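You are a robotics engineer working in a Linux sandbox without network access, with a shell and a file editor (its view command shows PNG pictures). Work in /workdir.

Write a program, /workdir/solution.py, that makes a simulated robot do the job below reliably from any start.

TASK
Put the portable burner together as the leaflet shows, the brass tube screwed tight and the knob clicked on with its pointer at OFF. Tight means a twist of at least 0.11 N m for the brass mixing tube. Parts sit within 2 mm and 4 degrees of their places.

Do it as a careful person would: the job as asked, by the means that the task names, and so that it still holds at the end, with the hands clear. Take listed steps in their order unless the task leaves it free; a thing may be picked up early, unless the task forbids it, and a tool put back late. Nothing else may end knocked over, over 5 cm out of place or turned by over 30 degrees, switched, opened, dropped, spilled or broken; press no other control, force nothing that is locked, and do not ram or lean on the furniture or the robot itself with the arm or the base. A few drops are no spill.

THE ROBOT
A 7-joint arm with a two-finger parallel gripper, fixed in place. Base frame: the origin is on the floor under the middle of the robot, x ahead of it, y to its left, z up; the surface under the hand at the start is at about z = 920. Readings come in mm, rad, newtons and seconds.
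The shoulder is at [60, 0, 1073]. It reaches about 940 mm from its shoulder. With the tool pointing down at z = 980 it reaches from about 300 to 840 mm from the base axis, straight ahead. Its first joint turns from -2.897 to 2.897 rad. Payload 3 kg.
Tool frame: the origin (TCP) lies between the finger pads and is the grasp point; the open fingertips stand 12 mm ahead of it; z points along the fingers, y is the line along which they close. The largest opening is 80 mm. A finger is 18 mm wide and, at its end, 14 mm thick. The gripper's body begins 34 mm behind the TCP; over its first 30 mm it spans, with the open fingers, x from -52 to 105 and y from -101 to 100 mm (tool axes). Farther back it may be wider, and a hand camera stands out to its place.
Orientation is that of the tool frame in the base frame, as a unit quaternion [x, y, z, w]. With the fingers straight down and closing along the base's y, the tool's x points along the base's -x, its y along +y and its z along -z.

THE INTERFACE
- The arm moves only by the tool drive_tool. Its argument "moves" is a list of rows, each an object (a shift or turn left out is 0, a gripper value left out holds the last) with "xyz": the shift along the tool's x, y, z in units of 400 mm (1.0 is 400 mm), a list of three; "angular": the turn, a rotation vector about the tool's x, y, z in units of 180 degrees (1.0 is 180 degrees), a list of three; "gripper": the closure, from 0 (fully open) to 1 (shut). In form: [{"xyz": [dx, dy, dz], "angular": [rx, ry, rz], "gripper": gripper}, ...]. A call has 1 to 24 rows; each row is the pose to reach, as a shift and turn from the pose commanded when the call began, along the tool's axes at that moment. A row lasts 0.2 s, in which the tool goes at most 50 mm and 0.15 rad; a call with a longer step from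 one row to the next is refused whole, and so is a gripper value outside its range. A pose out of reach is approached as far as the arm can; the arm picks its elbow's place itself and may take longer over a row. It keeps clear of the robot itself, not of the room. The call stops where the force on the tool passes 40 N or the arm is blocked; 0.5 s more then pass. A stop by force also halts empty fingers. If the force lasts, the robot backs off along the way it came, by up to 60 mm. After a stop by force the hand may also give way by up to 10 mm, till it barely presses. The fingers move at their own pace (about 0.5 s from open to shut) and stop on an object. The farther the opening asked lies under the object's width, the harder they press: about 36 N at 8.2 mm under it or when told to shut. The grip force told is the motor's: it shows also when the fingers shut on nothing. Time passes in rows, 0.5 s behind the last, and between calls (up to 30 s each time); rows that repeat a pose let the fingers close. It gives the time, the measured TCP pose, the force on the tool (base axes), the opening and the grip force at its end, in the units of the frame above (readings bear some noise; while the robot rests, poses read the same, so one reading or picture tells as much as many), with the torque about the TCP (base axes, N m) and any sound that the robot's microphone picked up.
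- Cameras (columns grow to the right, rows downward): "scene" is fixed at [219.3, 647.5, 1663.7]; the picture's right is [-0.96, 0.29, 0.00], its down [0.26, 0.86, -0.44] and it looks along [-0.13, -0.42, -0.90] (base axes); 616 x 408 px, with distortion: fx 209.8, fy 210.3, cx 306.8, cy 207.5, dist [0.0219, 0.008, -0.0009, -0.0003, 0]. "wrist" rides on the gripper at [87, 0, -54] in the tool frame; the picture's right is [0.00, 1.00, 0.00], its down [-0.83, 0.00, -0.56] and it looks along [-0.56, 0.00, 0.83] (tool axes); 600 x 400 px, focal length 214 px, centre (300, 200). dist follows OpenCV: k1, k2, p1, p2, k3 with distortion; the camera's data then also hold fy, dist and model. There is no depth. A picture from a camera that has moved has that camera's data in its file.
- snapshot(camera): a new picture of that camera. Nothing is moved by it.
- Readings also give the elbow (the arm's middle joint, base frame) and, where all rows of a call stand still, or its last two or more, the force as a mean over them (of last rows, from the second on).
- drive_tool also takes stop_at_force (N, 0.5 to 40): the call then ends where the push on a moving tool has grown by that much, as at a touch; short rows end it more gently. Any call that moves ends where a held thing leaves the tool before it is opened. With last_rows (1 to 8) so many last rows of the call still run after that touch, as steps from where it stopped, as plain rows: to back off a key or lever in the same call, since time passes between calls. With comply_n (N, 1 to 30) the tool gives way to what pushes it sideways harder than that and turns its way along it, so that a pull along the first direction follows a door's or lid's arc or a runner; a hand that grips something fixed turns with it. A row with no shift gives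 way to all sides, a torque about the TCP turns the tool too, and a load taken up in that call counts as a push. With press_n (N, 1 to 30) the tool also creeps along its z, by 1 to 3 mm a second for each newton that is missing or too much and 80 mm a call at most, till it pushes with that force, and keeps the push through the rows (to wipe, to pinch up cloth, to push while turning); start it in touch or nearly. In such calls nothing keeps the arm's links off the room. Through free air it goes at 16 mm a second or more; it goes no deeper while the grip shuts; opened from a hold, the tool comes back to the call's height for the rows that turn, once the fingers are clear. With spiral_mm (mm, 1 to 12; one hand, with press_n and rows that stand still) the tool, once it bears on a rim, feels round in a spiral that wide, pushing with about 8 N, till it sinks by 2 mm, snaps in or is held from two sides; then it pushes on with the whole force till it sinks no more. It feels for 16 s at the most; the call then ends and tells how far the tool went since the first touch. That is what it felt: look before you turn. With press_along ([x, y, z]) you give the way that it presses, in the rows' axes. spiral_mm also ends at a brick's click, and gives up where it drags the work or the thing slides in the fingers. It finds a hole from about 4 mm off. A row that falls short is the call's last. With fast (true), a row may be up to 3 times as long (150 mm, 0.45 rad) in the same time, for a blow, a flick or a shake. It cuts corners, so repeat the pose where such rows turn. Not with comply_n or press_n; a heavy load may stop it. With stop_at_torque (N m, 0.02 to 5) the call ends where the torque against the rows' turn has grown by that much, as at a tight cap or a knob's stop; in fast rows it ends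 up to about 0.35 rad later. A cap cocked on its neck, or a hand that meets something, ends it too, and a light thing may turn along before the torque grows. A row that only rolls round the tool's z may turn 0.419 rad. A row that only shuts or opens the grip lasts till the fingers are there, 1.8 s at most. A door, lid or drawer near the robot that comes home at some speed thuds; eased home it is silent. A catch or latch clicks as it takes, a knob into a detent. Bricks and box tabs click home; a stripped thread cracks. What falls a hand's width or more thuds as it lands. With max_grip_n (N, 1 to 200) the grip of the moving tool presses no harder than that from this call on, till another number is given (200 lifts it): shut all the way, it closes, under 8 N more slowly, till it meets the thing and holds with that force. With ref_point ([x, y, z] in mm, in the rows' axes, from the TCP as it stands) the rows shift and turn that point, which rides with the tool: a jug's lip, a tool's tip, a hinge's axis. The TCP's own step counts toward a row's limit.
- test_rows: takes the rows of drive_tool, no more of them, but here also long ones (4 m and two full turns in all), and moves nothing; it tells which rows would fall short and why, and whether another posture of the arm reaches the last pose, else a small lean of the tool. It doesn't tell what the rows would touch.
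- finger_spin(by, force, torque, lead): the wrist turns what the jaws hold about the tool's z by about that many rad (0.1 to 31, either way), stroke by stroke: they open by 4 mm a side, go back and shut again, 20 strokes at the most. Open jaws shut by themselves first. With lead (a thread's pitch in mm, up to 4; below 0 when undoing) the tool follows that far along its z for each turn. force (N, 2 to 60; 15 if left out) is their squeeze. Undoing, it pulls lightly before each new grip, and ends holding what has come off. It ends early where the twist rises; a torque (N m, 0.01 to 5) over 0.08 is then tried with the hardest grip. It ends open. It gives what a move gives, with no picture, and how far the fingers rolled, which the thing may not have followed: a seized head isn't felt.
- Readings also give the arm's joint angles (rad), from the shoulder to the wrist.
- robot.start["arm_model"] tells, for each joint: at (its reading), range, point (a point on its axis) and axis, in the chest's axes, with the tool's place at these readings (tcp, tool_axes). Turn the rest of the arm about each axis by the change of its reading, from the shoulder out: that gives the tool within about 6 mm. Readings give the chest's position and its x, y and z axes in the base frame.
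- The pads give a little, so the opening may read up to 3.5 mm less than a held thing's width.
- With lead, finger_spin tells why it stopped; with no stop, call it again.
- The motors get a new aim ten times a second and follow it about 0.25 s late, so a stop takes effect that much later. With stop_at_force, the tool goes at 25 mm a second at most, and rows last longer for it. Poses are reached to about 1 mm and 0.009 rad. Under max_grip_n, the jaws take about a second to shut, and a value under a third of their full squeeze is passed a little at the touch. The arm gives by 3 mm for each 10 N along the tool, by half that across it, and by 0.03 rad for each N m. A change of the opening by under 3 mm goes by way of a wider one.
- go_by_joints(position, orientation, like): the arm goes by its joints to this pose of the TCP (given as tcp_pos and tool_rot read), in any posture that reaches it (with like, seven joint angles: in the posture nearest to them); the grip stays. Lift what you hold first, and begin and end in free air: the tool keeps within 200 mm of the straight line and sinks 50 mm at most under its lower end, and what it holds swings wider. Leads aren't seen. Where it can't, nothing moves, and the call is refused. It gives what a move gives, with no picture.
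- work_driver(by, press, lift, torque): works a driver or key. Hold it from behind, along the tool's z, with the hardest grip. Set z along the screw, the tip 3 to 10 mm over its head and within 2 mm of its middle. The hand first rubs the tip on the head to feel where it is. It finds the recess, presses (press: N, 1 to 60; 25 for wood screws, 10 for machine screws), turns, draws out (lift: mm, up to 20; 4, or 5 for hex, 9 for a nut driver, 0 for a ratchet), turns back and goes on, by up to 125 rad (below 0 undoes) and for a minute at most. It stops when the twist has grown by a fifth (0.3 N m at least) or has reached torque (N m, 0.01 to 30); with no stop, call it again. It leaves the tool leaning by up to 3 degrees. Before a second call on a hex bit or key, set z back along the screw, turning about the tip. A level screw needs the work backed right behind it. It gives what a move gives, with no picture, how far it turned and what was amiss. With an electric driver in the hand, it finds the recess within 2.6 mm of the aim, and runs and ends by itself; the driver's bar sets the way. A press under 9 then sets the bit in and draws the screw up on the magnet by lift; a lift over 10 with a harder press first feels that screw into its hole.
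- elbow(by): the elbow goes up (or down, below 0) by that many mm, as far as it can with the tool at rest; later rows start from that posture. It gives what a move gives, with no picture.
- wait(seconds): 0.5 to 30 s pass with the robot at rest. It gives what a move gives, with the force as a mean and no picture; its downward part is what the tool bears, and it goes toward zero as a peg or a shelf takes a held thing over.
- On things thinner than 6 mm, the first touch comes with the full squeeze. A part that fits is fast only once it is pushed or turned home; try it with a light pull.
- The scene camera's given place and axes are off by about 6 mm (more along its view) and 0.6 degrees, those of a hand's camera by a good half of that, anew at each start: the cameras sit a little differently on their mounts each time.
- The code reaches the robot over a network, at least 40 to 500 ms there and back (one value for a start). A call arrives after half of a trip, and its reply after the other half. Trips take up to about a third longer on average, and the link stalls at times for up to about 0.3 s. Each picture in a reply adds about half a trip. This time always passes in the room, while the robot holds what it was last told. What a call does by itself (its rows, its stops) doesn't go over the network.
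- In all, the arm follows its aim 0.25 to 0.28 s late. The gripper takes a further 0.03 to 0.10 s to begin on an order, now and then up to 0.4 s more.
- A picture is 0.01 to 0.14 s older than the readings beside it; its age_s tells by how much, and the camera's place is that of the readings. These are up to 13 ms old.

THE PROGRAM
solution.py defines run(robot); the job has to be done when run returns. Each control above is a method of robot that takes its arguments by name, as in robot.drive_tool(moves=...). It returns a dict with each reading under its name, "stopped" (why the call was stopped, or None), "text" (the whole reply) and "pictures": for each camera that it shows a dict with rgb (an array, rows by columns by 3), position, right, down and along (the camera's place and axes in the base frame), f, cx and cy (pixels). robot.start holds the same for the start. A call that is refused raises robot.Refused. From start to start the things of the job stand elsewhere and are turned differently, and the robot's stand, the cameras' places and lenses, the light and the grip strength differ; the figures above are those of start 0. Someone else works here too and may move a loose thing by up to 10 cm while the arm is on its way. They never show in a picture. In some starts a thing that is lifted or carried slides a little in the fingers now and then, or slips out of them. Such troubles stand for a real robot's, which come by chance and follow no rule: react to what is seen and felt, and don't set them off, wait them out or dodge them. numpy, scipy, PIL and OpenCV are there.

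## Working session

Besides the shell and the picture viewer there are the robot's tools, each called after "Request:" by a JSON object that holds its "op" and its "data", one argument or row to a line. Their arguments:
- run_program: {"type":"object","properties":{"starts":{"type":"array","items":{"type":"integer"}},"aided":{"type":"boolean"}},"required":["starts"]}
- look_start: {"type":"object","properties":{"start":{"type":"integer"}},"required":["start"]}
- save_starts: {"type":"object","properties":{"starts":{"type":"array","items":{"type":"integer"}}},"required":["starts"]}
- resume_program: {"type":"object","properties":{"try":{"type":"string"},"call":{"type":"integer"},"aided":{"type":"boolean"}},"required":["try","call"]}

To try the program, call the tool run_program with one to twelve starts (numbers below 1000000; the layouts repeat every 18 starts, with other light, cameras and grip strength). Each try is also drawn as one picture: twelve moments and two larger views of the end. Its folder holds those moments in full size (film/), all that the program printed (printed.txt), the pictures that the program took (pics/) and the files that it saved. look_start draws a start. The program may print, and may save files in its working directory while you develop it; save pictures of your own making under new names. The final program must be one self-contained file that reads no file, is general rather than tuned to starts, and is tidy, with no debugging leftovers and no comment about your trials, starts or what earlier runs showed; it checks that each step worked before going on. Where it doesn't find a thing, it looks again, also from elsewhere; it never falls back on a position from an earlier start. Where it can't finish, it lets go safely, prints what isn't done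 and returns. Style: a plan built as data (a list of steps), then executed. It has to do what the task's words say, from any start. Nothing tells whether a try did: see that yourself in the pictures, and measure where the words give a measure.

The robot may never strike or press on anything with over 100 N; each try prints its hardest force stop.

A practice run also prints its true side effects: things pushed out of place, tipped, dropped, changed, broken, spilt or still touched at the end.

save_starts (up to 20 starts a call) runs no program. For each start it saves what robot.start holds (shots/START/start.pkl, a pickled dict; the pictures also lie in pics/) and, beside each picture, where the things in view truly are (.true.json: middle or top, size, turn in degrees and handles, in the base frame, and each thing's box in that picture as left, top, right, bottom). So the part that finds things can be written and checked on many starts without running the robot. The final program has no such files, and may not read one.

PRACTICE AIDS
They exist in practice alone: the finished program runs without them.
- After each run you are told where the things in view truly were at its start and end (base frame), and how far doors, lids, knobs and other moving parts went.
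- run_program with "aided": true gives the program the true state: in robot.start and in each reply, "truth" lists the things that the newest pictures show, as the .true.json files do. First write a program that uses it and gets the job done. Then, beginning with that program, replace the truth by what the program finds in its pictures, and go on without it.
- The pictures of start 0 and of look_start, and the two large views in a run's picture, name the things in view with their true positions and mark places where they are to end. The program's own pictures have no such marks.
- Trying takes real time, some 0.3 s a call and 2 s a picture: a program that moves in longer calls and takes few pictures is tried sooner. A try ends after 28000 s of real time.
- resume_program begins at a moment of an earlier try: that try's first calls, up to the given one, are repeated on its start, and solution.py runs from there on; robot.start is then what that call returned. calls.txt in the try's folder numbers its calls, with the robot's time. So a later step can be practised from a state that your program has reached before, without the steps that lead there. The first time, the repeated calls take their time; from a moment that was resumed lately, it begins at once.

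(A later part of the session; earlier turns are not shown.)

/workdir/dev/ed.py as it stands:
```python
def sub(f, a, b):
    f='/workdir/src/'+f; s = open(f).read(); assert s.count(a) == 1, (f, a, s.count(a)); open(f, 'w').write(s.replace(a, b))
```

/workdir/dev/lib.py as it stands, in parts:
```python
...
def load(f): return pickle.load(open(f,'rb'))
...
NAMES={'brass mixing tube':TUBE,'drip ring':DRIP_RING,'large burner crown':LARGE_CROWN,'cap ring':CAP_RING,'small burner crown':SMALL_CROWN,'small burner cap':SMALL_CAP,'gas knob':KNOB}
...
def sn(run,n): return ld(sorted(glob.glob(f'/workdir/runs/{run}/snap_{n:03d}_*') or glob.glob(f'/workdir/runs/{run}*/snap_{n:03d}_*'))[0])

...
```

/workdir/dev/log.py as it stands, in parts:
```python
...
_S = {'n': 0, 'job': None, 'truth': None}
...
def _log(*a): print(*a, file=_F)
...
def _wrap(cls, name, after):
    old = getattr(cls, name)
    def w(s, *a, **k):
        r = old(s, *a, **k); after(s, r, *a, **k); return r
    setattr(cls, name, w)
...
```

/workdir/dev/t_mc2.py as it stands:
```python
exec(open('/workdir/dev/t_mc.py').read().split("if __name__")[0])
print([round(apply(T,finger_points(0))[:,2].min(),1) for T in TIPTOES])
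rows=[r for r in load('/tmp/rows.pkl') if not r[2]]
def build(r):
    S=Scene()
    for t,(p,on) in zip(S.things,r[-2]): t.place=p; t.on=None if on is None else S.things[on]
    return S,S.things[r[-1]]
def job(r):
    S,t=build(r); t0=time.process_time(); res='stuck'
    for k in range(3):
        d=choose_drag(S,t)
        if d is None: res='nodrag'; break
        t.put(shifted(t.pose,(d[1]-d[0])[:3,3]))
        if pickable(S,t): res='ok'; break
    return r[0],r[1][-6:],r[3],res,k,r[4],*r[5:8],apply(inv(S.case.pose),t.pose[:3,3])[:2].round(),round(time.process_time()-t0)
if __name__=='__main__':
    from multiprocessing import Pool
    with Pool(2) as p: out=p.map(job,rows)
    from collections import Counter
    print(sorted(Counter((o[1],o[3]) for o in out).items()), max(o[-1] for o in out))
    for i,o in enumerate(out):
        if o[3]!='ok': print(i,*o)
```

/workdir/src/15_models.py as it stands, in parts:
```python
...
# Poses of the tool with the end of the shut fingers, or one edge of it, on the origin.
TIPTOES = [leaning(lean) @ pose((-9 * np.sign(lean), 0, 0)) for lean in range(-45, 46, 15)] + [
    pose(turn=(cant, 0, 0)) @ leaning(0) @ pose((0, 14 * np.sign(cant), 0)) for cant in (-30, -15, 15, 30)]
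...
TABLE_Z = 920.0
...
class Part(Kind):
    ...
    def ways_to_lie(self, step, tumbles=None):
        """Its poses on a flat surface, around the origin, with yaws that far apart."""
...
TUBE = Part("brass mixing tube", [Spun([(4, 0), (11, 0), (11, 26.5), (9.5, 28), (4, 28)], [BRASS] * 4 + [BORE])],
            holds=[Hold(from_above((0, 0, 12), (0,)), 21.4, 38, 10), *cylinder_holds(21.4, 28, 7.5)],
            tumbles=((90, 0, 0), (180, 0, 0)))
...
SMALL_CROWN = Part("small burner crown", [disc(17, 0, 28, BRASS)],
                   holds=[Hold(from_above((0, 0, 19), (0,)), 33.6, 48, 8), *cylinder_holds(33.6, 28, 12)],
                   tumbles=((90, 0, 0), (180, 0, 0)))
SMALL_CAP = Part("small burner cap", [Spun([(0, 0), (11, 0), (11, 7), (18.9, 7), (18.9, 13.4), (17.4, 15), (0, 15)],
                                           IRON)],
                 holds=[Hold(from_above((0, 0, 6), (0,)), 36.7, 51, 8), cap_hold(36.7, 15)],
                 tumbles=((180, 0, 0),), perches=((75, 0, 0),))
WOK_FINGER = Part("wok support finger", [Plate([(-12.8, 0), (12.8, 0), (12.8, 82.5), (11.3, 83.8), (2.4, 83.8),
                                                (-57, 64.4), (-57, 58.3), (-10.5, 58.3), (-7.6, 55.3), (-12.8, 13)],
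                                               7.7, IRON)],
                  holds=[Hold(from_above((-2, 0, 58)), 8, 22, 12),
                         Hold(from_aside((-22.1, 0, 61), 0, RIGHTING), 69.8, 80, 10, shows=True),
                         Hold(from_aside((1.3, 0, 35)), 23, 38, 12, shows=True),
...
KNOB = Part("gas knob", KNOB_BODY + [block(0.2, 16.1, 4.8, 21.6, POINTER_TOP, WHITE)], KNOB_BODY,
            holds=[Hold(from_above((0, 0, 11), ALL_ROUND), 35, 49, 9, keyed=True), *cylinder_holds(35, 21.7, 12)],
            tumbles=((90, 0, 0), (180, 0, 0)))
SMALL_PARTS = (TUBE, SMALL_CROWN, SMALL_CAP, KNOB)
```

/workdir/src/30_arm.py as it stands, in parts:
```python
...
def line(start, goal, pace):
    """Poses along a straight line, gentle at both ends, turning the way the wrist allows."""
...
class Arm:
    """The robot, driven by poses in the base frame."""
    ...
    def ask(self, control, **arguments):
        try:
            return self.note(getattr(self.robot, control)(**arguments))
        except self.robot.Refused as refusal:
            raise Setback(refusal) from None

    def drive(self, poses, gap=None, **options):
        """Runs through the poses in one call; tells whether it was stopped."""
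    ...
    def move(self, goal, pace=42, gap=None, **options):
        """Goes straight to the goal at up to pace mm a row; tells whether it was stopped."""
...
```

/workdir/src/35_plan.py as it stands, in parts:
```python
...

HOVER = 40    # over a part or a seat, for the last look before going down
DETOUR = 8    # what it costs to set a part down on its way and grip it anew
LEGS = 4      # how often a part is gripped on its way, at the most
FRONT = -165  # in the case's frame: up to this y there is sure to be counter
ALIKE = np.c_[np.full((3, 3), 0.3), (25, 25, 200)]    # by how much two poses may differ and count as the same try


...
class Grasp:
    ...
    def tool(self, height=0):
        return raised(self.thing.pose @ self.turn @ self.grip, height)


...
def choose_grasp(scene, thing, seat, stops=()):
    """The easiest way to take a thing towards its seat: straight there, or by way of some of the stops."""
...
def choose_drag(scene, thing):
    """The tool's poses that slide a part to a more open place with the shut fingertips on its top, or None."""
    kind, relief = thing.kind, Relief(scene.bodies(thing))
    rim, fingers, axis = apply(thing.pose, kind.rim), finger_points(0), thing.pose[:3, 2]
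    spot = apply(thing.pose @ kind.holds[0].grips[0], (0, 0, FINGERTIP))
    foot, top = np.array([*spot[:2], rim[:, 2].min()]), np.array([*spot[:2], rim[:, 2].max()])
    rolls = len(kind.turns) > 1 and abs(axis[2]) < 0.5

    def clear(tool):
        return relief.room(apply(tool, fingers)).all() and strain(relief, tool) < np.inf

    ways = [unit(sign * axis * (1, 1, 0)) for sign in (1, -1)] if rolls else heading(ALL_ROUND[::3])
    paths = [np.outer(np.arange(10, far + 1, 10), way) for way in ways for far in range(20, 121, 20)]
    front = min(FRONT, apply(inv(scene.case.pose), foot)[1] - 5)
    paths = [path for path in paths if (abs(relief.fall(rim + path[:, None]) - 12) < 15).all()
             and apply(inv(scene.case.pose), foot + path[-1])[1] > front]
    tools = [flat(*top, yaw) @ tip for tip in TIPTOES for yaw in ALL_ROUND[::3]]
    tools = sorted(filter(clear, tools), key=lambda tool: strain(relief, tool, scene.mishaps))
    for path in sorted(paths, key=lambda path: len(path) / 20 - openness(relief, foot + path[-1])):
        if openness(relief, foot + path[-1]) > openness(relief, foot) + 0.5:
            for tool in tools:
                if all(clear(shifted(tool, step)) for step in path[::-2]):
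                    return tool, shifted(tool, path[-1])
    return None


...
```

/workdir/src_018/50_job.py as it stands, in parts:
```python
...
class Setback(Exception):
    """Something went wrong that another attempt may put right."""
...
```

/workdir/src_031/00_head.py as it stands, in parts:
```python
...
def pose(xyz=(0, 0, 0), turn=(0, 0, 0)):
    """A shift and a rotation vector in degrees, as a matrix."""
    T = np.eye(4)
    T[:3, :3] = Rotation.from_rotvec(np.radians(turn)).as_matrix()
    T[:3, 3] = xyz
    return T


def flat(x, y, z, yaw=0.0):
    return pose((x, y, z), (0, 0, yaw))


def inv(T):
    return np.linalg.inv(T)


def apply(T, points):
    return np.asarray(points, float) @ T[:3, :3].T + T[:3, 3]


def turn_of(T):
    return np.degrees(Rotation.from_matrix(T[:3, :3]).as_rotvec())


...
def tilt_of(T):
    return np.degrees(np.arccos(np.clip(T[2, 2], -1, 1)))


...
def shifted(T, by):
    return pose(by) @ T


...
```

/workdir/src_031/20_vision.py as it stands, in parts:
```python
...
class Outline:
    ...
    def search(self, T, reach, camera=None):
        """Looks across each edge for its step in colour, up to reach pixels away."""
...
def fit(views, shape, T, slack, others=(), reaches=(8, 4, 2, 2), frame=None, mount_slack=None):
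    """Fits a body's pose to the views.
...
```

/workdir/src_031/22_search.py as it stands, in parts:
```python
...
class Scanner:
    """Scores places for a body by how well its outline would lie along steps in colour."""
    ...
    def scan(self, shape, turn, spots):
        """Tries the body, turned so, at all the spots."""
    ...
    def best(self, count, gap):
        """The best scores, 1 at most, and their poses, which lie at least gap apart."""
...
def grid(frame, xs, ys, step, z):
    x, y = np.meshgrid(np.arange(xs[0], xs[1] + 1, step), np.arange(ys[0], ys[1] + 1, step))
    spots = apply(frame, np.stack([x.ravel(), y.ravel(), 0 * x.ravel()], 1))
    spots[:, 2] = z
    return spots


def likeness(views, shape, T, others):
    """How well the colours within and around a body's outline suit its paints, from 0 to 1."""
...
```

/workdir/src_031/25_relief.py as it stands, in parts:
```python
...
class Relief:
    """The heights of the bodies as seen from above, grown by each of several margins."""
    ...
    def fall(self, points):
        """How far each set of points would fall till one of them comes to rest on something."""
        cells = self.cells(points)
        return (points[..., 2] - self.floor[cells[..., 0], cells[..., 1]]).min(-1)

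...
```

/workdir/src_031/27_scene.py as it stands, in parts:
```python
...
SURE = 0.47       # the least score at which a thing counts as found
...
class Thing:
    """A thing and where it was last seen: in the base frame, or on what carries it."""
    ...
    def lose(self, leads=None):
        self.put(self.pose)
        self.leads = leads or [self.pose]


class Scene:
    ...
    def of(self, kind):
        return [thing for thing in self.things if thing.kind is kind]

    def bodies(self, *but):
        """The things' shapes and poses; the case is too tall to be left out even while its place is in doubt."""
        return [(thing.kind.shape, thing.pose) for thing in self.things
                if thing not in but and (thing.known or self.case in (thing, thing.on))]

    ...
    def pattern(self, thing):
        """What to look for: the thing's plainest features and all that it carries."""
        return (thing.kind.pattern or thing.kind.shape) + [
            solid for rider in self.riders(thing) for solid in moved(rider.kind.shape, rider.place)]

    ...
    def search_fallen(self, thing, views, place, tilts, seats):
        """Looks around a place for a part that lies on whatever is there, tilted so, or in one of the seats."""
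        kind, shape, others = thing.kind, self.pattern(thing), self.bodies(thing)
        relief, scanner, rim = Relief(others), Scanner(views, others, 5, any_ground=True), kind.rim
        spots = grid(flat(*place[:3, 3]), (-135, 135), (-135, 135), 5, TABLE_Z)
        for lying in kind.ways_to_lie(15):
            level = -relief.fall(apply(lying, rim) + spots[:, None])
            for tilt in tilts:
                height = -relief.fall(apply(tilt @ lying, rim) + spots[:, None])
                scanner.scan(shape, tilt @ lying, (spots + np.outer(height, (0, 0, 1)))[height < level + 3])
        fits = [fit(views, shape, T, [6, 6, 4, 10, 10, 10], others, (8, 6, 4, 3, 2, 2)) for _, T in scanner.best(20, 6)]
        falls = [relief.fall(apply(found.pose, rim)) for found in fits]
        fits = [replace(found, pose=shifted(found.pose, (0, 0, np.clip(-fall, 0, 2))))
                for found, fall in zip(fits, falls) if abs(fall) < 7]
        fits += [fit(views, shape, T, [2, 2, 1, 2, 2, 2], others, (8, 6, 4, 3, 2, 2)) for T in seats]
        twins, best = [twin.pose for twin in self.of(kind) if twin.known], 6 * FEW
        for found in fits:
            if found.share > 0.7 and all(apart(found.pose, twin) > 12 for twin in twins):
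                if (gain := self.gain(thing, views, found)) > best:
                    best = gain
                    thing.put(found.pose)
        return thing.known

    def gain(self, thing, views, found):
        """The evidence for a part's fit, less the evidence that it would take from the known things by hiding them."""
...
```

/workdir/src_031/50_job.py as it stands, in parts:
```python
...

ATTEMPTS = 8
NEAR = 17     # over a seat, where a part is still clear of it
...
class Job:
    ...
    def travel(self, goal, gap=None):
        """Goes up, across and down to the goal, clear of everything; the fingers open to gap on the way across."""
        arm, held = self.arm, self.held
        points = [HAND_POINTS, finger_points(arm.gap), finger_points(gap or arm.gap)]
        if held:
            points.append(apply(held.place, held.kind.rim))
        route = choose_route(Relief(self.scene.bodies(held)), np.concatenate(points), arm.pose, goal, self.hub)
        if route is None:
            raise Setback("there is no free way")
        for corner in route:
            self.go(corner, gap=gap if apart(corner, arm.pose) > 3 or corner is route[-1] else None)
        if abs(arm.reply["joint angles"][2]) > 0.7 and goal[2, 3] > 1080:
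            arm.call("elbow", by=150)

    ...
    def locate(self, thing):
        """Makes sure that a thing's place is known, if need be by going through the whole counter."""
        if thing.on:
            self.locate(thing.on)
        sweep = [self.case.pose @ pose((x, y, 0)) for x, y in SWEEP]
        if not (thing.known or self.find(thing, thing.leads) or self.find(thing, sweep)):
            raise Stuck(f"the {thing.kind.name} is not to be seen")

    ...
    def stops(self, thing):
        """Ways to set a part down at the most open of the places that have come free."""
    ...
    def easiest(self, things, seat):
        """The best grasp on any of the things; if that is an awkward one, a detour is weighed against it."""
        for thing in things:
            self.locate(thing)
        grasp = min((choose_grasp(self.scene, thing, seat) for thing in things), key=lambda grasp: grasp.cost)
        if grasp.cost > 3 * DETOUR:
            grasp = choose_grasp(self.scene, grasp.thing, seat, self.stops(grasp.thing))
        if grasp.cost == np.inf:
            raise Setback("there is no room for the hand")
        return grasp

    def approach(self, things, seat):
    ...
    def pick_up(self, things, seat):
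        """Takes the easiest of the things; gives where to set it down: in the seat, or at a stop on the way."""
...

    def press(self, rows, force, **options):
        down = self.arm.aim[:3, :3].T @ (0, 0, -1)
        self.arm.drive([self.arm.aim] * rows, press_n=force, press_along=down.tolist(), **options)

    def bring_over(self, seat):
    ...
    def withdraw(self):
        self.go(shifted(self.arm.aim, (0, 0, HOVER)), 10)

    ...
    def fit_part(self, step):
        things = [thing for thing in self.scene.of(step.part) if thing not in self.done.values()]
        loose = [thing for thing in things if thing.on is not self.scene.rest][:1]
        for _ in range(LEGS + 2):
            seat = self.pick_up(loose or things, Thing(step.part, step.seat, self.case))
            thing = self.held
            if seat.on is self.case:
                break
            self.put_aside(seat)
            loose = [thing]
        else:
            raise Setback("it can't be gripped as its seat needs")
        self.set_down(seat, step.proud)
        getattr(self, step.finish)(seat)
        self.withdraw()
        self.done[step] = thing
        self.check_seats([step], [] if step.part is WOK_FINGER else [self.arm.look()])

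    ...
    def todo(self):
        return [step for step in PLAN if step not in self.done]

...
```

```bash
cd /workdir; export OMP_NUM_THREADS=1 OPENBLAS_NUM_THREADS=1; cat dev/t_mc.py; python3 - <<'E'
exec(open('/workdir/dev/ed.py').read())
sub('15_models.py','pose((-9 * np.sign(lean), 0, 0))','pose((9 * np.sign(lean), 0, 0))')
E
ls /tmp/rows.pkl; time python3 dev/t_mc2.py | head -80
```

```text
exec(open('/workdir/dev/t_plan.py').read().split('def job')[0])
def pickable(S,t,but=()):
    relief,unbuilt=Relief(S.bodies(t,*but)),Relief(S.bodies(t,*S.riders(S.case),*but))
    for h in t.kind.holds:
        F=finger_points(h.opening_at(t.pose))
        for g in h.grips[::36 if h.keyed else 1] if not h.keyed else from_above((0,0,11),(0,)):
            for a in t.kind.turns:
                T=t.pose@flat(0,0,0,a)@g
                if T[2,2]>-.5: continue
                P=apply(T,F)
                if P[:,2].min()<TABLE_Z+1 or not unbuilt.room(P).min(): continue
                if strain(relief,T)<np.inf and strain(relief,shifted(T,HOVER*unit((0,0,1)-T[2,1]*T[:3,1])))<np.inf: return True
    return False
ODDS={TUBE:(.25,.7,.05),SMALL_CROWN:(.5,.45,.05),SMALL_CAP:(.5,0,.5),KNOB:(.45,.15,.4),WOK_FINGER:(0,1,0)}
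def drops(s,N):
    S=scene(s); rng=np.random.default_rng(s); woks=S.of(WOK_FINGER)
    for st in PLAN:
        kind=st.part; seat=Thing(kind,st.seat,S.case); t=woks.pop() if kind is WOK_FINGER else S.of(kind)[0]
        home=t.pose; R=Relief(S.bodies(t)); rim=rim_points(kind.shape,5)
        for k in range(0 if kind not in ODDS else N//4 if kind is WOK_FINGER else N):
            mode=rng.choice(3,p=ODDS[kind]); tum=[(0,0,0),(rng.choice([90,-90]),0,0),(180,0,0)][mode]
            while True:
                way=flat(0,0,0,rng.uniform(0,360))@kind.ways_to_lie(360,(tum,))[0]
                a=0 if rng.random()<.6 else rng.random(); at=(1-a)*home[:2,3]+a*seat.pose[:2,3]; d=rng.normal(0,50,2)
                free=lambda p: R.room(apply(shifted(way,(*p,920)),rim)).min()>0
                path=[at+d*u for u in np.linspace(0,1,60)]; ok=[free(p) for p in path]
                if not any(ok): continue
                i=ok.index(True); j=next((j for j in range(i,60) if not ok[j]),60)-1
                if j<59: j=max(i,j-int(rng.uniform(0,15)/np.linalg.norm(d)*60))
                break
            t.put(shifted(way,(*path[j],920))); yield S,t,seat,mode
        t.put(seat.pose,S.case)
def job(s):
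    out=[]
    for S,t,seat,mode in drops(s,N):
        r=pickable(S,t); row=[s%18,t.kind.name,r,mode]
        if not r:
            row+=[pickable(S,t,[o for o in S.things if o is not t and isinstance(o.kind,Part) and o.on is not S.case]),np.linalg.norm(t.pose[:2,3]-(60,0)).round(),apply(inv(S.case.pose),t.pose[:3,3])[:2].round(),apply(inv(S.rest.pose),t.pose[:3,3])[:2].round(),[(u.place,S.things.index(u.on) if u.on else None) for u in S.things],S.things.index(t)]
        out.append(row)
    return out
if __name__=='__main__':
    N=16
    from multiprocessing import Pool
    with Pool(2) as p: rows=sum(p.map(job,range(18,36)),[])
    pickle.dump(rows,open('/tmp/rows.pkl','wb'))
    for n in dict.fromkeys(r[1] for r in rows):
        for m in range(3):
            r=[x for x in rows if x[1]==n and x[3]==m]; bad=[x for x in r if not x[2]]
            if r: print(n,m,len(r),'bad',len(bad),'unblock helps',sum(x[4] for x in bad))
    for x in rows:
        if not x[2]: print(x[0],x[1][-6:],*x[3:8])
/tmp/rows.pkl
[np.float64(0.0), np.float64(0.0), np.float64(0.0), np.float64(-0.0), np.float64(0.0), np.float64(0.0), np.float64(0.0), np.float64(0.0), np.float64(0.0), np.float64(0.0), np.float64(0.0)]
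[((' crown', 'nodrag'), 11), ((' crown', 'ok'), 16), (('er cap', 'nodrag'), 12), (('er cap', 'ok'), 19), (('finger', 'nodrag'), 32), (('finger', 'ok'), 76), (('g tube', 'nodrag'), 11), (('g tube', 'ok'), 43), (('s knob', 'nodrag'), 3)] 2
5 0 finger 1 nodrag 0 False 796.0 [366. 151.] [53. 82.] [366. 151.] 0
8 0 finger 1 nodrag 0 False 816.0 [467.  90.] [160.  32.] [467.  90.] 0
17 1  crown 1 nodrag 0 False 441.0 [189.  20.] [-73. -66.] [189.  20.] 0
19 1  crown 1 nodrag 0 True 426.0 [160.  14.] [-102.  -71.] [160.  14.] 0
22 1  crown 1 nodrag 1 False 415.0 [147.   6.] [-116.  -79.] [136. -33.] 1
26 1 finger 1 nodrag 0 False 521.0 [ 27. 125.] [-232.   43.] [ 27. 125.] 0
27 1 s knob 2 nodrag 0 False 209.0 [  15. -189.] [-253. -270.] [  15. -189.] 0
29 2  crown 1 nodrag 1 True 756.0 [375. 197.] [ 81. 152.] [371. 157.] 1
36 3 finger 1 nodrag 0 False 823.0 [331. 256.] [51. 99.] [331. 256.] 0
37 3 finger 1 nodrag 0 False 919.0 [445. 310.] [157. 168.] [445. 310.] 0
39 3 finger 1 nodrag 1 False 659.0 [ 80. 145.] [-182.  -46.] [ 20. 198.] 1
44 4 g tube 1 nodrag 0 True 615.0 [207. -20.] [-33. -73.] [207. -20.] 0
46 4  crown 1 nodrag 0 False 808.0 [ 77. 193.] [-225.   86.] [ 77. 193.] 0
50 4 er cap 2 nodrag 0 False 636.0 [ 464. -132.] [247. -95.] [ 464. -132.] 0
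52 4 er cap 2 nodrag 0 False 755.0 [460.  20.] [193.  46.] [460.  20.] 0
53 4 finger 1 nodrag 1 False 703.0 [437. -28.] [188.  -6.] [427. -67.] 1
54 4 finger 1 nodrag 0 True 599.0 [208. -36.] [-27. -88.] [208. -36.] 0
57 4 finger 1 nodrag 1 False 695.0 [129.  76.] [-137.   -8.] [129. 116.] 1
59 4 finger 1 nodrag 2 False 757.0 [ 21. 143.] [-262.   20.] [138. 153.] 2
60 4 finger 1 nodrag 1 False 895.0 [121. 278.] [-211.  180.] [111. 239.] 1
61 4 s knob 2 nodrag 0 False 615.0 [ 465. -160.] [ 256. -122.] [ 465. -160.] 0
65 5 finger 1 nodrag 0 False 805.0 [431. 120.] [161.   8.] [431. 120.] 0
72 6  crown 1 nodrag 1 False 693.0 [450.  39.] [196.  -8.] [440.  22.] 1
75 6  crown 1 nodrag 0 False 630.0 [439. -30.] [184. -77.] [439. -30.] 0
78 6 finger 1 nodrag 1 True 662.0 [377.  47.] [123.   0.] [372.  27.] 1
85 7 g tube 1 nodrag 0 True 449.0 [175. -73.] [-88. -66.] [175. -73.] 0
86 7 g tube 1 nodrag 0 True 455.0 [170. -65.] [-91. -57.] [170. -65.] 0
87 7 g tube 1 nodrag 0 True 464.0 [191. -64.] [-71. -60.] [191. -64.] 0
88 7 g tube 1 nodrag 0 False 454.0 [156. -60.] [-104.  -50.] [156. -60.] 0
91 7 g tube 1 nodrag 1 True 449.0 [186. -79.] [-78. -74.] [ 242. -100.] 1
95 7 er cap 2 nodrag 0 False 570.0 [161.  62.] [-77.  69.] [161.  62.] 0
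98 7 er cap 2 nodrag 0 False 566.0 [150.  61.] [-88.  71.] [150.  61.] 0
104 8 g tube 1 nodrag 0 True 513.0 [170. -23.] [-113.  -40.] [170. -23.] 0
112 8  crown 1 nodrag 0 True 624.0 [160.  91.] [-111.   74.] [160.  91.] 0
113 8  crown 1 nodrag 1 False 585.0 [154.  52.] [-122.   36.] [172.  45.] 1
117 8 finger 1 nodrag 0 False 764.0 [371. 180.] [108. 142.] [371. 180.] 0
118 8 finger 1 nodrag 2 True 709.0 [460.  76.] [186.  29.] [470.  -3.] 1
119 8 finger 1 nodrag 0 False 511.0 [134. -20.] [-148.  -34.] [134. -20.] 0
124 9 g tube 1 nodrag 0 True 588.0 [205.  19.] [-50. -68.] [205.  19.] 0
125 9 er cap 2 nodrag 1 True 747.0 [170. 191.] [-75. 105.] [185. 177.] 1
126 9 er cap 2 nodrag 0 True 755.0 [303. 161.] [55. 68.] [303. 161.] 0
127 9 er cap 2 nodrag 0 True 758.0 [301. 165.] [54. 72.] [301. 165.] 0
130 9 finger 1 nodrag 1 False 696.0 [379.  60.] [126. -37.] [365.  45.] 1
133 9 finger 1 nodrag 0 False 673.0 [110. 126.] [-139.   43.] [110. 126.] 0
134 9 finger 1 nodrag 1 False 762.0 [300. 170.] [53. 77.] [180. 164.] 1
135 9 finger 1 nodrag 1 False 693.0 [ 61. 150.] [-187.   70.] [ 44. 139.] 1
138 10 er cap 2 nodrag 0 False 624.0 [ 472. -145.] [283. -69.] [ 472. -145.] 0
140 10 er cap 2 nodrag 0 False 655.0 [471. -97.] [259. -28.] [471. -97.] 0
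145 10 finger 1 nodrag 0 False 695.0 [ 77. 134.] [-198.  -20.] [ 77. 134.] 0
146 10 finger 1 nodrag 1 False 738.0 [115. 172.] [-183.   32.] [ 98. 162.] 1
147 10 finger 1 nodrag 0 False 751.0 [227. 160.] [-79.  76.] [227. 160.] 0
148 10 finger 1 nodrag 0 False 667.0 [135.  96.] [-129.  -24.] [135.  96.] 0
152 11 finger 1 nodrag 0 False 801.0 [458. 197.] [192. 116.] [458. 197.] 0
156 12 g tube 1 nodrag 1 False 579.0 [131.   9.] [-153.  -93.] [141.  27.] 1
158 12  crown 1 nodrag 0 False 666.0 [447. -63.] [ 160. -177.] [447. -63.] 0
159 12 finger 1 nodrag 0 False 803.0 [315. 183.] [38. 74.] [315. 183.] 0
161 12 finger 1 nodrag 0 False 813.0 [402. 150.] [123.  38.] [402. 150.] 0
165 12 finger 1 nodrag 1 False 759.0 [207. 174.] [-71.  70.] [172. 194.] 1
167 12 finger 1 nodrag 2 False 715.0 [146. 144.] [-133.   42.] [-32. 128.] 2
168 12 finger 1 nodrag 0 False 701.0 [ 87. 140.] [-192.   39.] [ 87. 140.] 0
171 12 s knob 2 nodrag 0 False 612.0 [ 459. -151.] [ 168. -266.] [ 459. -151.] 0
173 13 g tube 1 nodrag 0 False 445.0 [ 148. -118.] [-117.  -86.] [ 148. -118.] 0
177 13 er cap 2 nodrag 0 False 601.0 [162.  40.] [-81.  68.] [162.  40.] 0
178 13 er cap 2 nodrag 0 False 601.0 [150.  42.] [-92.  72.] [150.  42.] 0
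179 13 er cap 2 nodrag 0 False 810.0 [432. 157.] [202. 146.] [432. 157.] 0
183 13 finger 1 nodrag 0 False 695.0 [380.  53.] [137.  50.] [380.  53.] 0
189 14 g tube 1 nodrag 0 False 372.0 [130. -61.] [-214.  -94.] [130. -61.] 0
199 15  crown 1 nodrag 1 False 841.0 [199. 282.] [-54. 201.] [264. 206.] 1
200 15 finger 1 nodrag 0 False 578.0 [209.  13.] [-91. -66.] [209.  13.] 0
real	0m58.469s
user	1m38.429s
sys	0m9.186s
```

```bash
cd /workdir; python3 - <<'E'
import glob,re
rows=[]
for f in sorted(glob.glob('runs/0[23]*_start*/log.txt')):
    L=open(f).read().split('\n'); part=None
    for i,l in enumerate(L):
        if l.startswith('====='): part=l[6:]
        m=re.search(r'grasp cost ([\d.]+) lean (\d+)',l)
        if m:
            nxt=next((x for x in L[i+1:] if x.startswith(('SETBACK','=====')) or 'grasp cost' in x),'')
            rows.append((float(m[1]),part,f.split('/')[1],m[2],nxt[:60] if nxt.startswith('SETB') else 'ok'))
import numpy as np
print(len(rows),np.percentile([r[0] for r in rows],[50,90,95,99]))
for r in sorted(rows,reverse=True)[:45]: print(r)
E
```

```text
1198 [ 11.75   43.66   60.46  105.548]
(131.9, 'LAY flip', '027_start14', '45', 'ok')
(125.3, 'brass mixing tube', '027_start0', '20', 'ok')
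(124.4, 'gas knob', '029_start2', '45', 'ok')
(122.5, 'LOST [ 346.   75. 1006.] r[ -31.2 -177.3    0. ] [ -0.  -0. -10.]', '027_start14', '45', 'ok')
(113.5, 'LAY flip', '026_start2', '45', 'ok')
(112.6, 'LOST [ 308.8  363.8 1006. ] r[ 127.8 -126.7    0. ] [ -0.  -0. -10.]', '027_start10', '45', 'ok')
(112.5, 'brass mixing tube', '027_start14', '20', 'ok')
(111.8, 'LAY flip', '026_start10', '40', 'ok')
(111.4, 'LAY flip', '027_start2', '45', 'ok')
(109.1, 'LAY flip', '027_start5', '40', 'ok')
(108.8, 'brass mixing tube', '026_start13', '9', 'ok')
(107.1, 'LAY lie', '027_start0', '40', 'ok')
(105.5, 'LAY gas knob flip', '029_start2', '40', 'ok')
(104.8, 'small burner cap', '030_start80', '10', 'ok')
(103.0, 'LOST [ 598.8 -201.   941.7] r[101.8 -27.3 -21.1] [-4.8 -8.4 -2.5]', '029_start5', '0', 'ok')
(98.2, 'LAY lie', '026_start0', '40', "SETBACK ('there is no room for the hand',)")
(96.7, 'brass mixing tube', '027_start10', '0', 'ok')
(96.7, 'LAY flip', '027_start10', '45', 'ok')
(96.0, 'gas knob', '029_start13', '13', 'ok')
(95.7, 'brass mixing tube', '030_start84', '0', 'ok')
(87.3, 'brass mixing tube', '027_start0', '45', 'ok')
(86.9, 'LAY flip', '027_start14', '0', 'ok')
(86.7, 'brass mixing tube', '027_start14', '40', 'ok')
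(86.5, 'small burner crown', '028_start74', '21', 'ok')
(86.4, 'gas knob', '029_start5', '1', 'ok')
(85.9, 'LAY lie', '026_start1', '40', 'ok')
(84.8, 'LOST [ 542.  -268.8  937. ] r[  11.9 -116.9 -115.5] [-2.9  9.6  0. ]', '027_start0', '21', 'ok')
(84.0, 'small burner crown', '028_start74', '20', 'ok')
(81.9, 'gas knob', '029_start10', '2', 'ok')
(80.2, 'LAY lie', '027_start14', '40', 'ok')
(79.4, 'wok support finger', '024_start50', '18', 'ok')
(77.9, 'brass mixing tube', '030_start84', '50', 'ok')
(77.0, 'LAY lie', '026_start13', '40', 'ok')
(76.6, 'brass mixing tube', '026_start13', '50', 'ok')
(76.5, 'gas knob', '029_start0', '25', 'ok')
(75.8, 'LAY lie', '027_start10', '40', 'ok')
(75.3, 'small burner crown', '026_start13', '5', 'ok')
(74.5, 'brass mixing tube', '027_start10', '40', 'ok')
(73.4, 'LOST [ 598.8 -201.   941.7] r[101.8 -27.3 -21.1] [-4.8 -8.4 -2.5]', '029_start5', '54', 'ok')
(72.6, 'gas knob', '029_start2', '1', 'ok')
(71.9, 'small burner cap', '030_start80', '54', 'ok')
(68.6, 'LAY lie', '027_start0', '45', 'ok')
(67.7, 'LAY gas knob lie', '029_start5', '40', 'ok')
(65.9, 'gas knob', '029_start5', '50', 'ok')
(64.9, 'LAY gas knob lie', '029_start10', '45', 'ok')
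```

```bash
cd /workdir; export OMP_NUM_THREADS=1 OPENBLAS_NUM_THREADS=1; python3 - <<'E'
exec(open('/workdir/dev/ed.py').read())
sub('50_job.py','''        """The best grasp on any of the things; if that is an awkward one, a detour is weighed against it."""
        for thing in things:
            self.locate(thing)
        grasp = min((choose_grasp(self.scene, thing, seat) for thing in things), key=lambda grasp: grasp.cost)
        if grasp.cost > 3 * DETOUR:
            grasp = choose_grasp(self.scene, grasp.thing, seat, self.stops(grasp.thing))
        if grasp.cost == np.inf:
            raise Setback("there is no room for the hand")
        return grasp
''','''        """The best grasp on the things, loose ones first; a detour is weighed against an awkward one."""
        scene = self.scene
        for thing in things:
            self.locate(thing)
        grasps = sorted((choose_grasp(scene, thing, seat) for thing in things),
                        key=lambda grasp: (grasp.thing.on is scene.rest, grasp.cost))
        for k, grasp in enumerate(grasps):
            if grasp.cost > 3 * DETOUR:
                grasps[k] = choose_grasp(scene, grasp.thing, seat, self.stops(grasp.thing))
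            if grasps[k].cost < CRAMPED:
                return grasps[k]
        for grasp in grasps:
            if grasp.thing.on is None and (drag := choose_drag(scene, grasp.thing)):
                self.drag(grasp.thing, *drag)
                raise Setback("it had to be drawn out of a tight spot")
            if grasp.cost < np.inf:
                return grasp
        raise Setback("there is no room for the hand")

    def drag(self, thing, tool, way):
        """Slides a part along with the shut fingertips pressed on its top."""
        arm = self.arm
        self.travel(shifted(tool, (0, 0, HOVER)), 0)
        touched = arm.move(shifted(tool, (0, 0, -5)), 3, stop_at_force=3) and (arm.pose - tool)[2, 3] < 4
        if touched:
            self.press(3, 5, way)
        thing.lose([shifted(thing.pose, touched * way)])
        self.withdraw()
''')
sub('50_job.py','''    def press(self, rows, force, **options):
        down = self.arm.aim[:3, :3].T @ (0, 0, -1)
        self.arm.drive([self.arm.aim] * rows, press_n=force, press_along=down.tolist(), **options)
''','''    def press(self, rows, force, way=None, **options):
        """Pushes downward for so many rows, and then along a way, if there is one."""
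        aim = self.arm.aim
        poses = [aim] * rows + ([] if way is None else line(aim, shifted(aim, way), 7))
        self.arm.drive(poses, press_n=force, press_along=(-aim[2, :3]).tolist(), **options)
''')
sub('50_job.py','''        loose = [thing for thing in things if thing.on is not self.scene.rest][:1]
        for _ in range(LEGS + 2):
            seat = self.pick_up(loose or things, Thing(step.part, step.seat, self.case))
''','''        for _ in range(LEGS + 2):
            seat = self.pick_up(things, Thing(step.part, step.seat, self.case))
''')
sub('50_job.py','''            loose = [thing]
''','''            things = [thing]
''')
sub('50_job.py','''        if route is None:
            raise Setback("there is no free way")''','''        if route is None:
            arm.goal = goal
            raise Setback("there is no free way")''')
sub('50_job.py','ATTEMPTS = 8','ATTEMPTS = 12')
sub('35_plan.py','''HOVER = 40    # over a part or a seat, for the last look before going down
DETOUR = 8    # what it costs to set a part down on its way and grip it anew
LEGS = 4      # how often a part is gripped on its way, at the most
FRONT = -165  # in the case's frame: up to this y there is sure to be counter
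''','''HOVER = 40       # over a part or a seat, for the last look before going down
DETOUR = 8       # what it costs to set a part down on its way and grip it anew
CRAMPED = 130    # the cost of a grasp from which on the part is better slid elsewhere first
LEGS = 4         # how often a part is gripped on its way, at the most
FRONT = -165     # in the case's frame: up to this y there is sure to be counter
''')
sub('35_plan.py','''    """The tool's poses that slide a part to a more open place with the shut fingertips on its top, or None."""''','''    """The tool's pose with the shut fingertips on a part's top, and a way to a more open place; or None."""''')
sub('35_plan.py','return tool, shifted(tool, path[-1])','return tool, path[-1]')
E
sed -i 's/(d\[1\]-d\[0\])\[:3,3\]/d[1]/' dev/t_mc2.py
cat > /tmp/t.py <<'E'
exec(open('/workdir/dev/lib.py').read())
import builtins
run='033_start6'
print(open(f'/workdir/runs/{run}/log.txt').read()[2500:6500])
E
python3 /tmp/t.py | cut -c1-200 | tail -45
```

```text
 33 look look_at<find
    search brass mixing tube False
 34  123.1 drive_ travel<look_at n8  p=[ 487.5 -151.3 1151.6] F=[-0.5  0.2 -0.5] gap=0.0 q3=-0.1 
 35 look look_at<find
    search brass mixing tube False
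 36  126.7 drive_ travel<look_at n6  p=[ 483.8 -271.6 1147.4] F=[ 0.6 -0.7  0.3] gap=0.0 q3=-0.2 
 37 look look_at<find
    search brass mixing tube False
 38  130.9 drive_ travel<look_at n9  p=[ 706.1 -184.4 1150. ] F=[0.3 0.2 0.6] gap=0.0 q3=-0.1 
 39 look look_at<find
    search brass mixing tube False
 40  135.1 drive_ travel<look_at n8  p=[ 717.5   24.2 1151. ] F=[ 0.3 -0.4  0.6] gap=0.0 q3=0.0 
 41 look look_at<find
    search brass mixing tube False
 42  139.5 drive_ travel<look_at n10  p=[ 541.   246.1 1147.3] F=[-0.1  1.1 -0.4] gap=0.0 q3=0.2 
 43 look look_at<find
    search brass mixing tube False
 44  143.7 drive_ travel<look_at n9  p=[ 551.   466.  1151.5] F=[-0.4  0.5 -0.2] gap=0.0 q3=0.4 
 45 look look_at<find
    search brass mixing tube False
 46  146.7 drive_ travel<look_at n3  p=[ 540.1  487.  1149.7] F=[-0.1  0.   0.5] gap=0.0 q3=0.4 
 47 look look_at<find
    search brass mixing tube False
 48  152.2 drive_ travel<look_at n14  p=[ 540.5   45.1 1149.8] F=[ 0.5 -0.1 -0.1] gap=0.0 q3=0.0 
 49 look look_at<find
    search brass mixing tube False
 50  156.6 drive_ travel<look_at n8  p=[ 491.3 -153.1 1149.5] F=[-0.4 -0.2 -0.4] gap=0.0 q3=-0.2 
 51 look look_at<find
    search brass mixing tube False
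 52  160.5 drive_ travel<look_at n6  p=[ 483.6 -272.2 1149. ] F=[-0.2 -0.3  0.1] gap=0.0 q3=-0.3 
 53 look look_at<find
    search brass mixing tube False
 54  165.1 drive_ travel<look_at n9  p=[ 704.4 -184.3 1150.9] F=[-0.3  0.1 -0.4] gap=0.0 q3=-0.2 
 55 look look_at<find
    search brass mixing tube False
 56  169.3 drive_ travel<look_at n8  p=[ 719.5   23.8 1148.9] F=[-0.8 -0.4 -1. ] gap=0.0 q3=-0.0 
 57 look look_at<find
    search brass mixing tube False
 58  174.0 drive_ travel<look_at n10  p=[ 541.2  248.1 1150.6] F=[-0.3 -0.3  0.3] gap=0.0 q3=0.2 
 59 look look_at<find
    search brass mixing tube False
 60  178.4 drive_ travel<look_at n9  p=[ 552.8  466.  1152.2] F=[ 0.  -0.7 -0.1] gap=0.0 q3=0.4 
 61 look look_at<find
    search brass mixing tube False
 6
```

```bash
cd /workdir; export OMP_NUM_THREADS=1 OPENBLAS_NUM_THREADS=1; grep -l FALLEN runs/*/log.txt | wc -l; cat > dev/t_fall.py <<'E'
# replays search_fallen on logged cases; lists candidates with share / likeness / gain and their distance from the truth
exec(open('/workdir/dev/lib.py').read())
import re,os
def cases():
    for f in sorted(glob.glob('/workdir/runs/0[23]*_start*/log.txt')):
        run=f.split('/')[-2]
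        if int(run[:3])<24: continue
        L=open(f).read().split('\n'); looks=[]; done=False
        for i,l in enumerate(L):
            m=re.match(r'\s*(\d+) look look_at<find',l)
            if m:
                if done: looks=[]; done=False
                looks.append(int(m[1]))
            elif re.match(r'\s*(\d+) look',l) : looks=[] if not l.endswith('confirm') else looks
            m=re.match(r'\s*FALLEN (.*) (True|False) tilts',l)
            if m and not done and looks and len(looks)%3==0 and len(looks)<=9:
                done=True; yield run,m[1],list(looks)
def cands(S,thing,views,place):
    kind, shape, others = thing.kind, S.pattern(thing), S.bodies(thing)
    relief, scanner, rim = Relief(others), Scanner(views, others, 5, any_ground=True), kind.rim
    spots = grid(flat(*place[:3, 3]), (-135, 135), (-135, 135), 5, TABLE_Z)
    for lying in kind.ways_to_lie(15):
        level = -relief.fall(apply(lying, rim) + spots[:, None])
        scanner.scan(shape, lying, (spots + np.outer(level, (0, 0, 1))))
    fits = [fit(views, shape, T, [6, 6, 4, 10, 10, 10], others, (8, 6, 4, 3, 2, 2)) for _, T in scanner.best(20, 6)]
    falls = [relief.fall(apply(found.pose, rim)) for found in fits]
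    fits = [replace(found, pose=shifted(found.pose, (0, 0, np.clip(-fall, 0, 2)))) for found, fall in zip(fits, falls) if abs(fall) < 7]
    return [(f,likeness(views,kind.shape,f.pose,others),S.gain(thing,views,f)) for f in fits if f.share>.45]
def job(c):
    run,name,looks=c; n=len(looks)//3; out=[]
    if name not in NAMES or NAMES[name] not in SMALL_PARTS: return out
    for k in range(n):
        try: D=[sn(run,j) for j in looks[k::n]]
        except Exception: continue
        S=D[-1]['scene']; thing=S.of(NAMES[name])[0]; V=[d['view'] for d in D]
        tr=[t for d in D for t in d['truth'] or [] if t['name']==name]
        if D[0]['truth'] is None: continue
        place=pose(np.mean([v.tool[:3,3] for v in V],0)+(40,0,0))
        for f,lk,g in cands(S,thing,V,place):
            mid=apply(f.pose,(0,0,thing.kind.height/2))
            out.append((run,name,k,np.linalg.norm(mid-tr[-1]['centre']) if tr else 999,f.share,f.count,lk,g,mid))
        out.append((run,name,k,-1,0,0,0,0,np.array(tr[-1]['centre']) if tr else None))
    return out
if __name__=='__main__':
    C=list(cases()); print(len(C))
    from multiprocessing import Pool
    with Pool(2) as p: R=sum(p.map(job,C,1),[])
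    pickle.dump(R,open('/tmp/fall.pkl','wb'))
E
time python3 dev/t_fall.py
```

```text
42
17
real	0m29.581s
user	0m53.167s
sys	0m0.343s
```

```bash
cd /workdir; python3 - <<'E'
import pickle,numpy as np
from itertools import groupby
R=pickle.load(open('/tmp/fall.pkl','rb'))
cur=[]
for r in R:
    if r[3]!=-1: cur.append(r); continue
    good=sorted([x for x in cur if x[3]<6],key=lambda x:-x[7])[:1]; bad=sorted([x for x in cur if x[3]>=12],key=lambda x:-(.6*x[4]+.4*x[6]))[:2]
    f=lambda x:f"[d{x[3]:.0f} s{x[4]:.2f}/{x[5]} l{x[6]:.2f} g{x[7]:.0f}]"
    print(r[0],r[1][-6:],r[2],r[8],'GOOD',*map(f,good),'BAD',*map(f,bad)); cur=[]
E
```

```text
029_start0 s knob 0 [ 412. -205.  938.] GOOD [d1 s0.86/236 l0.00 g168] BAD [d199 s0.56/99 l0.00 g-25] [d198 s0.47/140 l0.00 g-44]
029_start10 er cap 0 [310. 364. 985.] GOOD [d6 s0.99/194 l0.99 g192] BAD [d123 s0.47/205 l0.00 g-66] [d130 s0.46/167 l0.00 g-80]
029_start10 s knob 0 [465. 181. 938.] GOOD [d1 s0.95/211 l0.00 g189] BAD [d218 s0.49/94 l0.37 g-71]
029_start13 s knob 0 [ 656. -201.  938.] GOOD [d1 s0.87/237 l0.15 g177] BAD [d184 s0.53/150 l0.00 g-27] [d186 s0.48/141 l0.00 g-47]
029_start13 s knob 0 [476.  65. 996.] GOOD [d1 s0.93/233 l0.12 g199] BAD [d143 s0.53/167 l0.00 g-59] [d141 s0.52/212 l0.00 g-77]
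029_start2 s knob 0 [ 390. -163.  931.] GOOD [d2 s0.87/175 l0.00 g129] BAD [d172 s0.59/147 l0.01 g-35]
029_start2 s knob 0 [378. 105. 996.] GOOD [d0 s0.94/210 l0.04 g186] BAD [d206 s0.55/100 l0.67 g10] [d204 s0.46/107 l0.00 g-9]
029_start5 s knob 0 [ 665. -170.  937.] GOOD [d1 s0.79/200 l0.00 g116] BAD [d84 s0.78/120 l0.65 g46] [d82 s0.58/156 l0.31 g-14]
030_start84 g tube 0 [526. 164. 931.] GOOD [d1 s0.74/168 l0.94 g82] BAD
033_start6 g tube 0 [394. -45. 931.] GOOD [d1 s0.65/191 l0.82 g59] BAD
```

```bash
cd /workdir; export OMP_NUM_THREADS=1 OPENBLAS_NUM_THREADS=1; python3 - <<'E'
exec(open('/workdir/dev/ed.py').read())
sub('27_scene.py','''        for found in fits:
            if found.share > 0.7 and all''','''        for found in fits:
            if kind in SMALL_PARTS and found.share > SURE:    # gleams spoil a brass part's outline, but not its colour
                found.share = max(found.share, (found.share + likeness(views, kind.shape, found.pose, others)) / 2)
            if found.share > 0.7 and all''')
E
python3 dev/drops.py 033 2>&1 | tail -30; cat > dev/x_drop.py <<'E'

# practice only: lets go of some parts once on their way, to exercise the recovery
_rng = np.random.default_rng(); _D0 = Arm.drive
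_want = {TUBE: 1, SMALL_CROWN: 1, SMALL_CAP: 1, WOK_FINGER: 1, KNOB: 1}
def _drive(arm, poses, gap=None, **o):
    j = _S['job']; h = j.held; names = [f.name for f in _tb.extract_stack()]
    if h and _want.get(h.kind) and 'bring_over' in names and 'travel' in names and arm.gap > 1 and _rng.random() < 0.6:
        _want[h.kind] -= 1; k = _rng.integers(len(poses)); poses = (poses + [poses[-1]] * 3)[:24]; rows = []
        for i, T in enumerate(poses):
            s = inv(arm.aim) @ T; rows.append({"xyz": (s[:3, 3] / 400).tolist(), "angular": (turn_of(s) / 180).tolist(), "gripper": float(np.clip(1 - (arm.gap + 6) / 80, 0, 1)) if i >= k else 1.0})
        _log('DROP', h.kind.name, poses[k][:3, 3]); arm.ask('drive_tool', moves=rows); arm.aim = arm.pose; return _D0(arm, [poses[-1]] * 3, 0)
    return _D0(arm, poses, gap, **o)
Arm.drive = _drive
_wrap(Job, 'drag', lambda s, r, thing, tool, way: _log('DRAGGED', thing.kind.name, way, 'lean', 180 - tilt_of(tool)))
_oe = Job.persist
def _persist(s, action, *a):
    try: return _oe(s, action, *a)
    except Stuck as e:
        if action != s.advance or not s.todo: raise
        st = s.todo[0]; print('SKIP', st.part.name, e); _log('SKIP', st.part.name, e)
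        th = [t for t in s.scene.of(st.part) if t not in s.done.values()]; s.done[st] = ([t for t in th if t.on is not s.scene.rest] + th)[0]; st.covered = True
        if st.part is KNOB: s.arm.catch = 'snap'
Job.persist = _persist
E
dev/mk.sh dev/x_drop.py
```

```text
033_start4 lift4 cap ring [61, 809, 1039] [40, 800, 927] yaw -143 -148 tilt 0 fallen0 setbacks0 
033_start50 lift2 drip ring [438, 251, 958] - fallen0 setbacks0 
033_start50 lift4 burner crown [421, 428, 1065] [428, 410, 932] yaw -105 -92 tilt 0 fallen0 setbacks0 
033_start50 lift8 l burner cap [444, -174, 1040] [495, -194, 927] yaw 110 19 tilt 180 fallen0 setbacks7 STUCK
033_start59 lift5 burner crown [609, -343, 1064] [630, -389, 937] yaw -76 -156 tilt 90 fallen0 setbacks7 STUCK
033_start6 lift1  mixing tube [457, -121, 1040] [394, -45, 931] yaw 131 43 tilt 90 fallen18 setbacks0 STUCK
```

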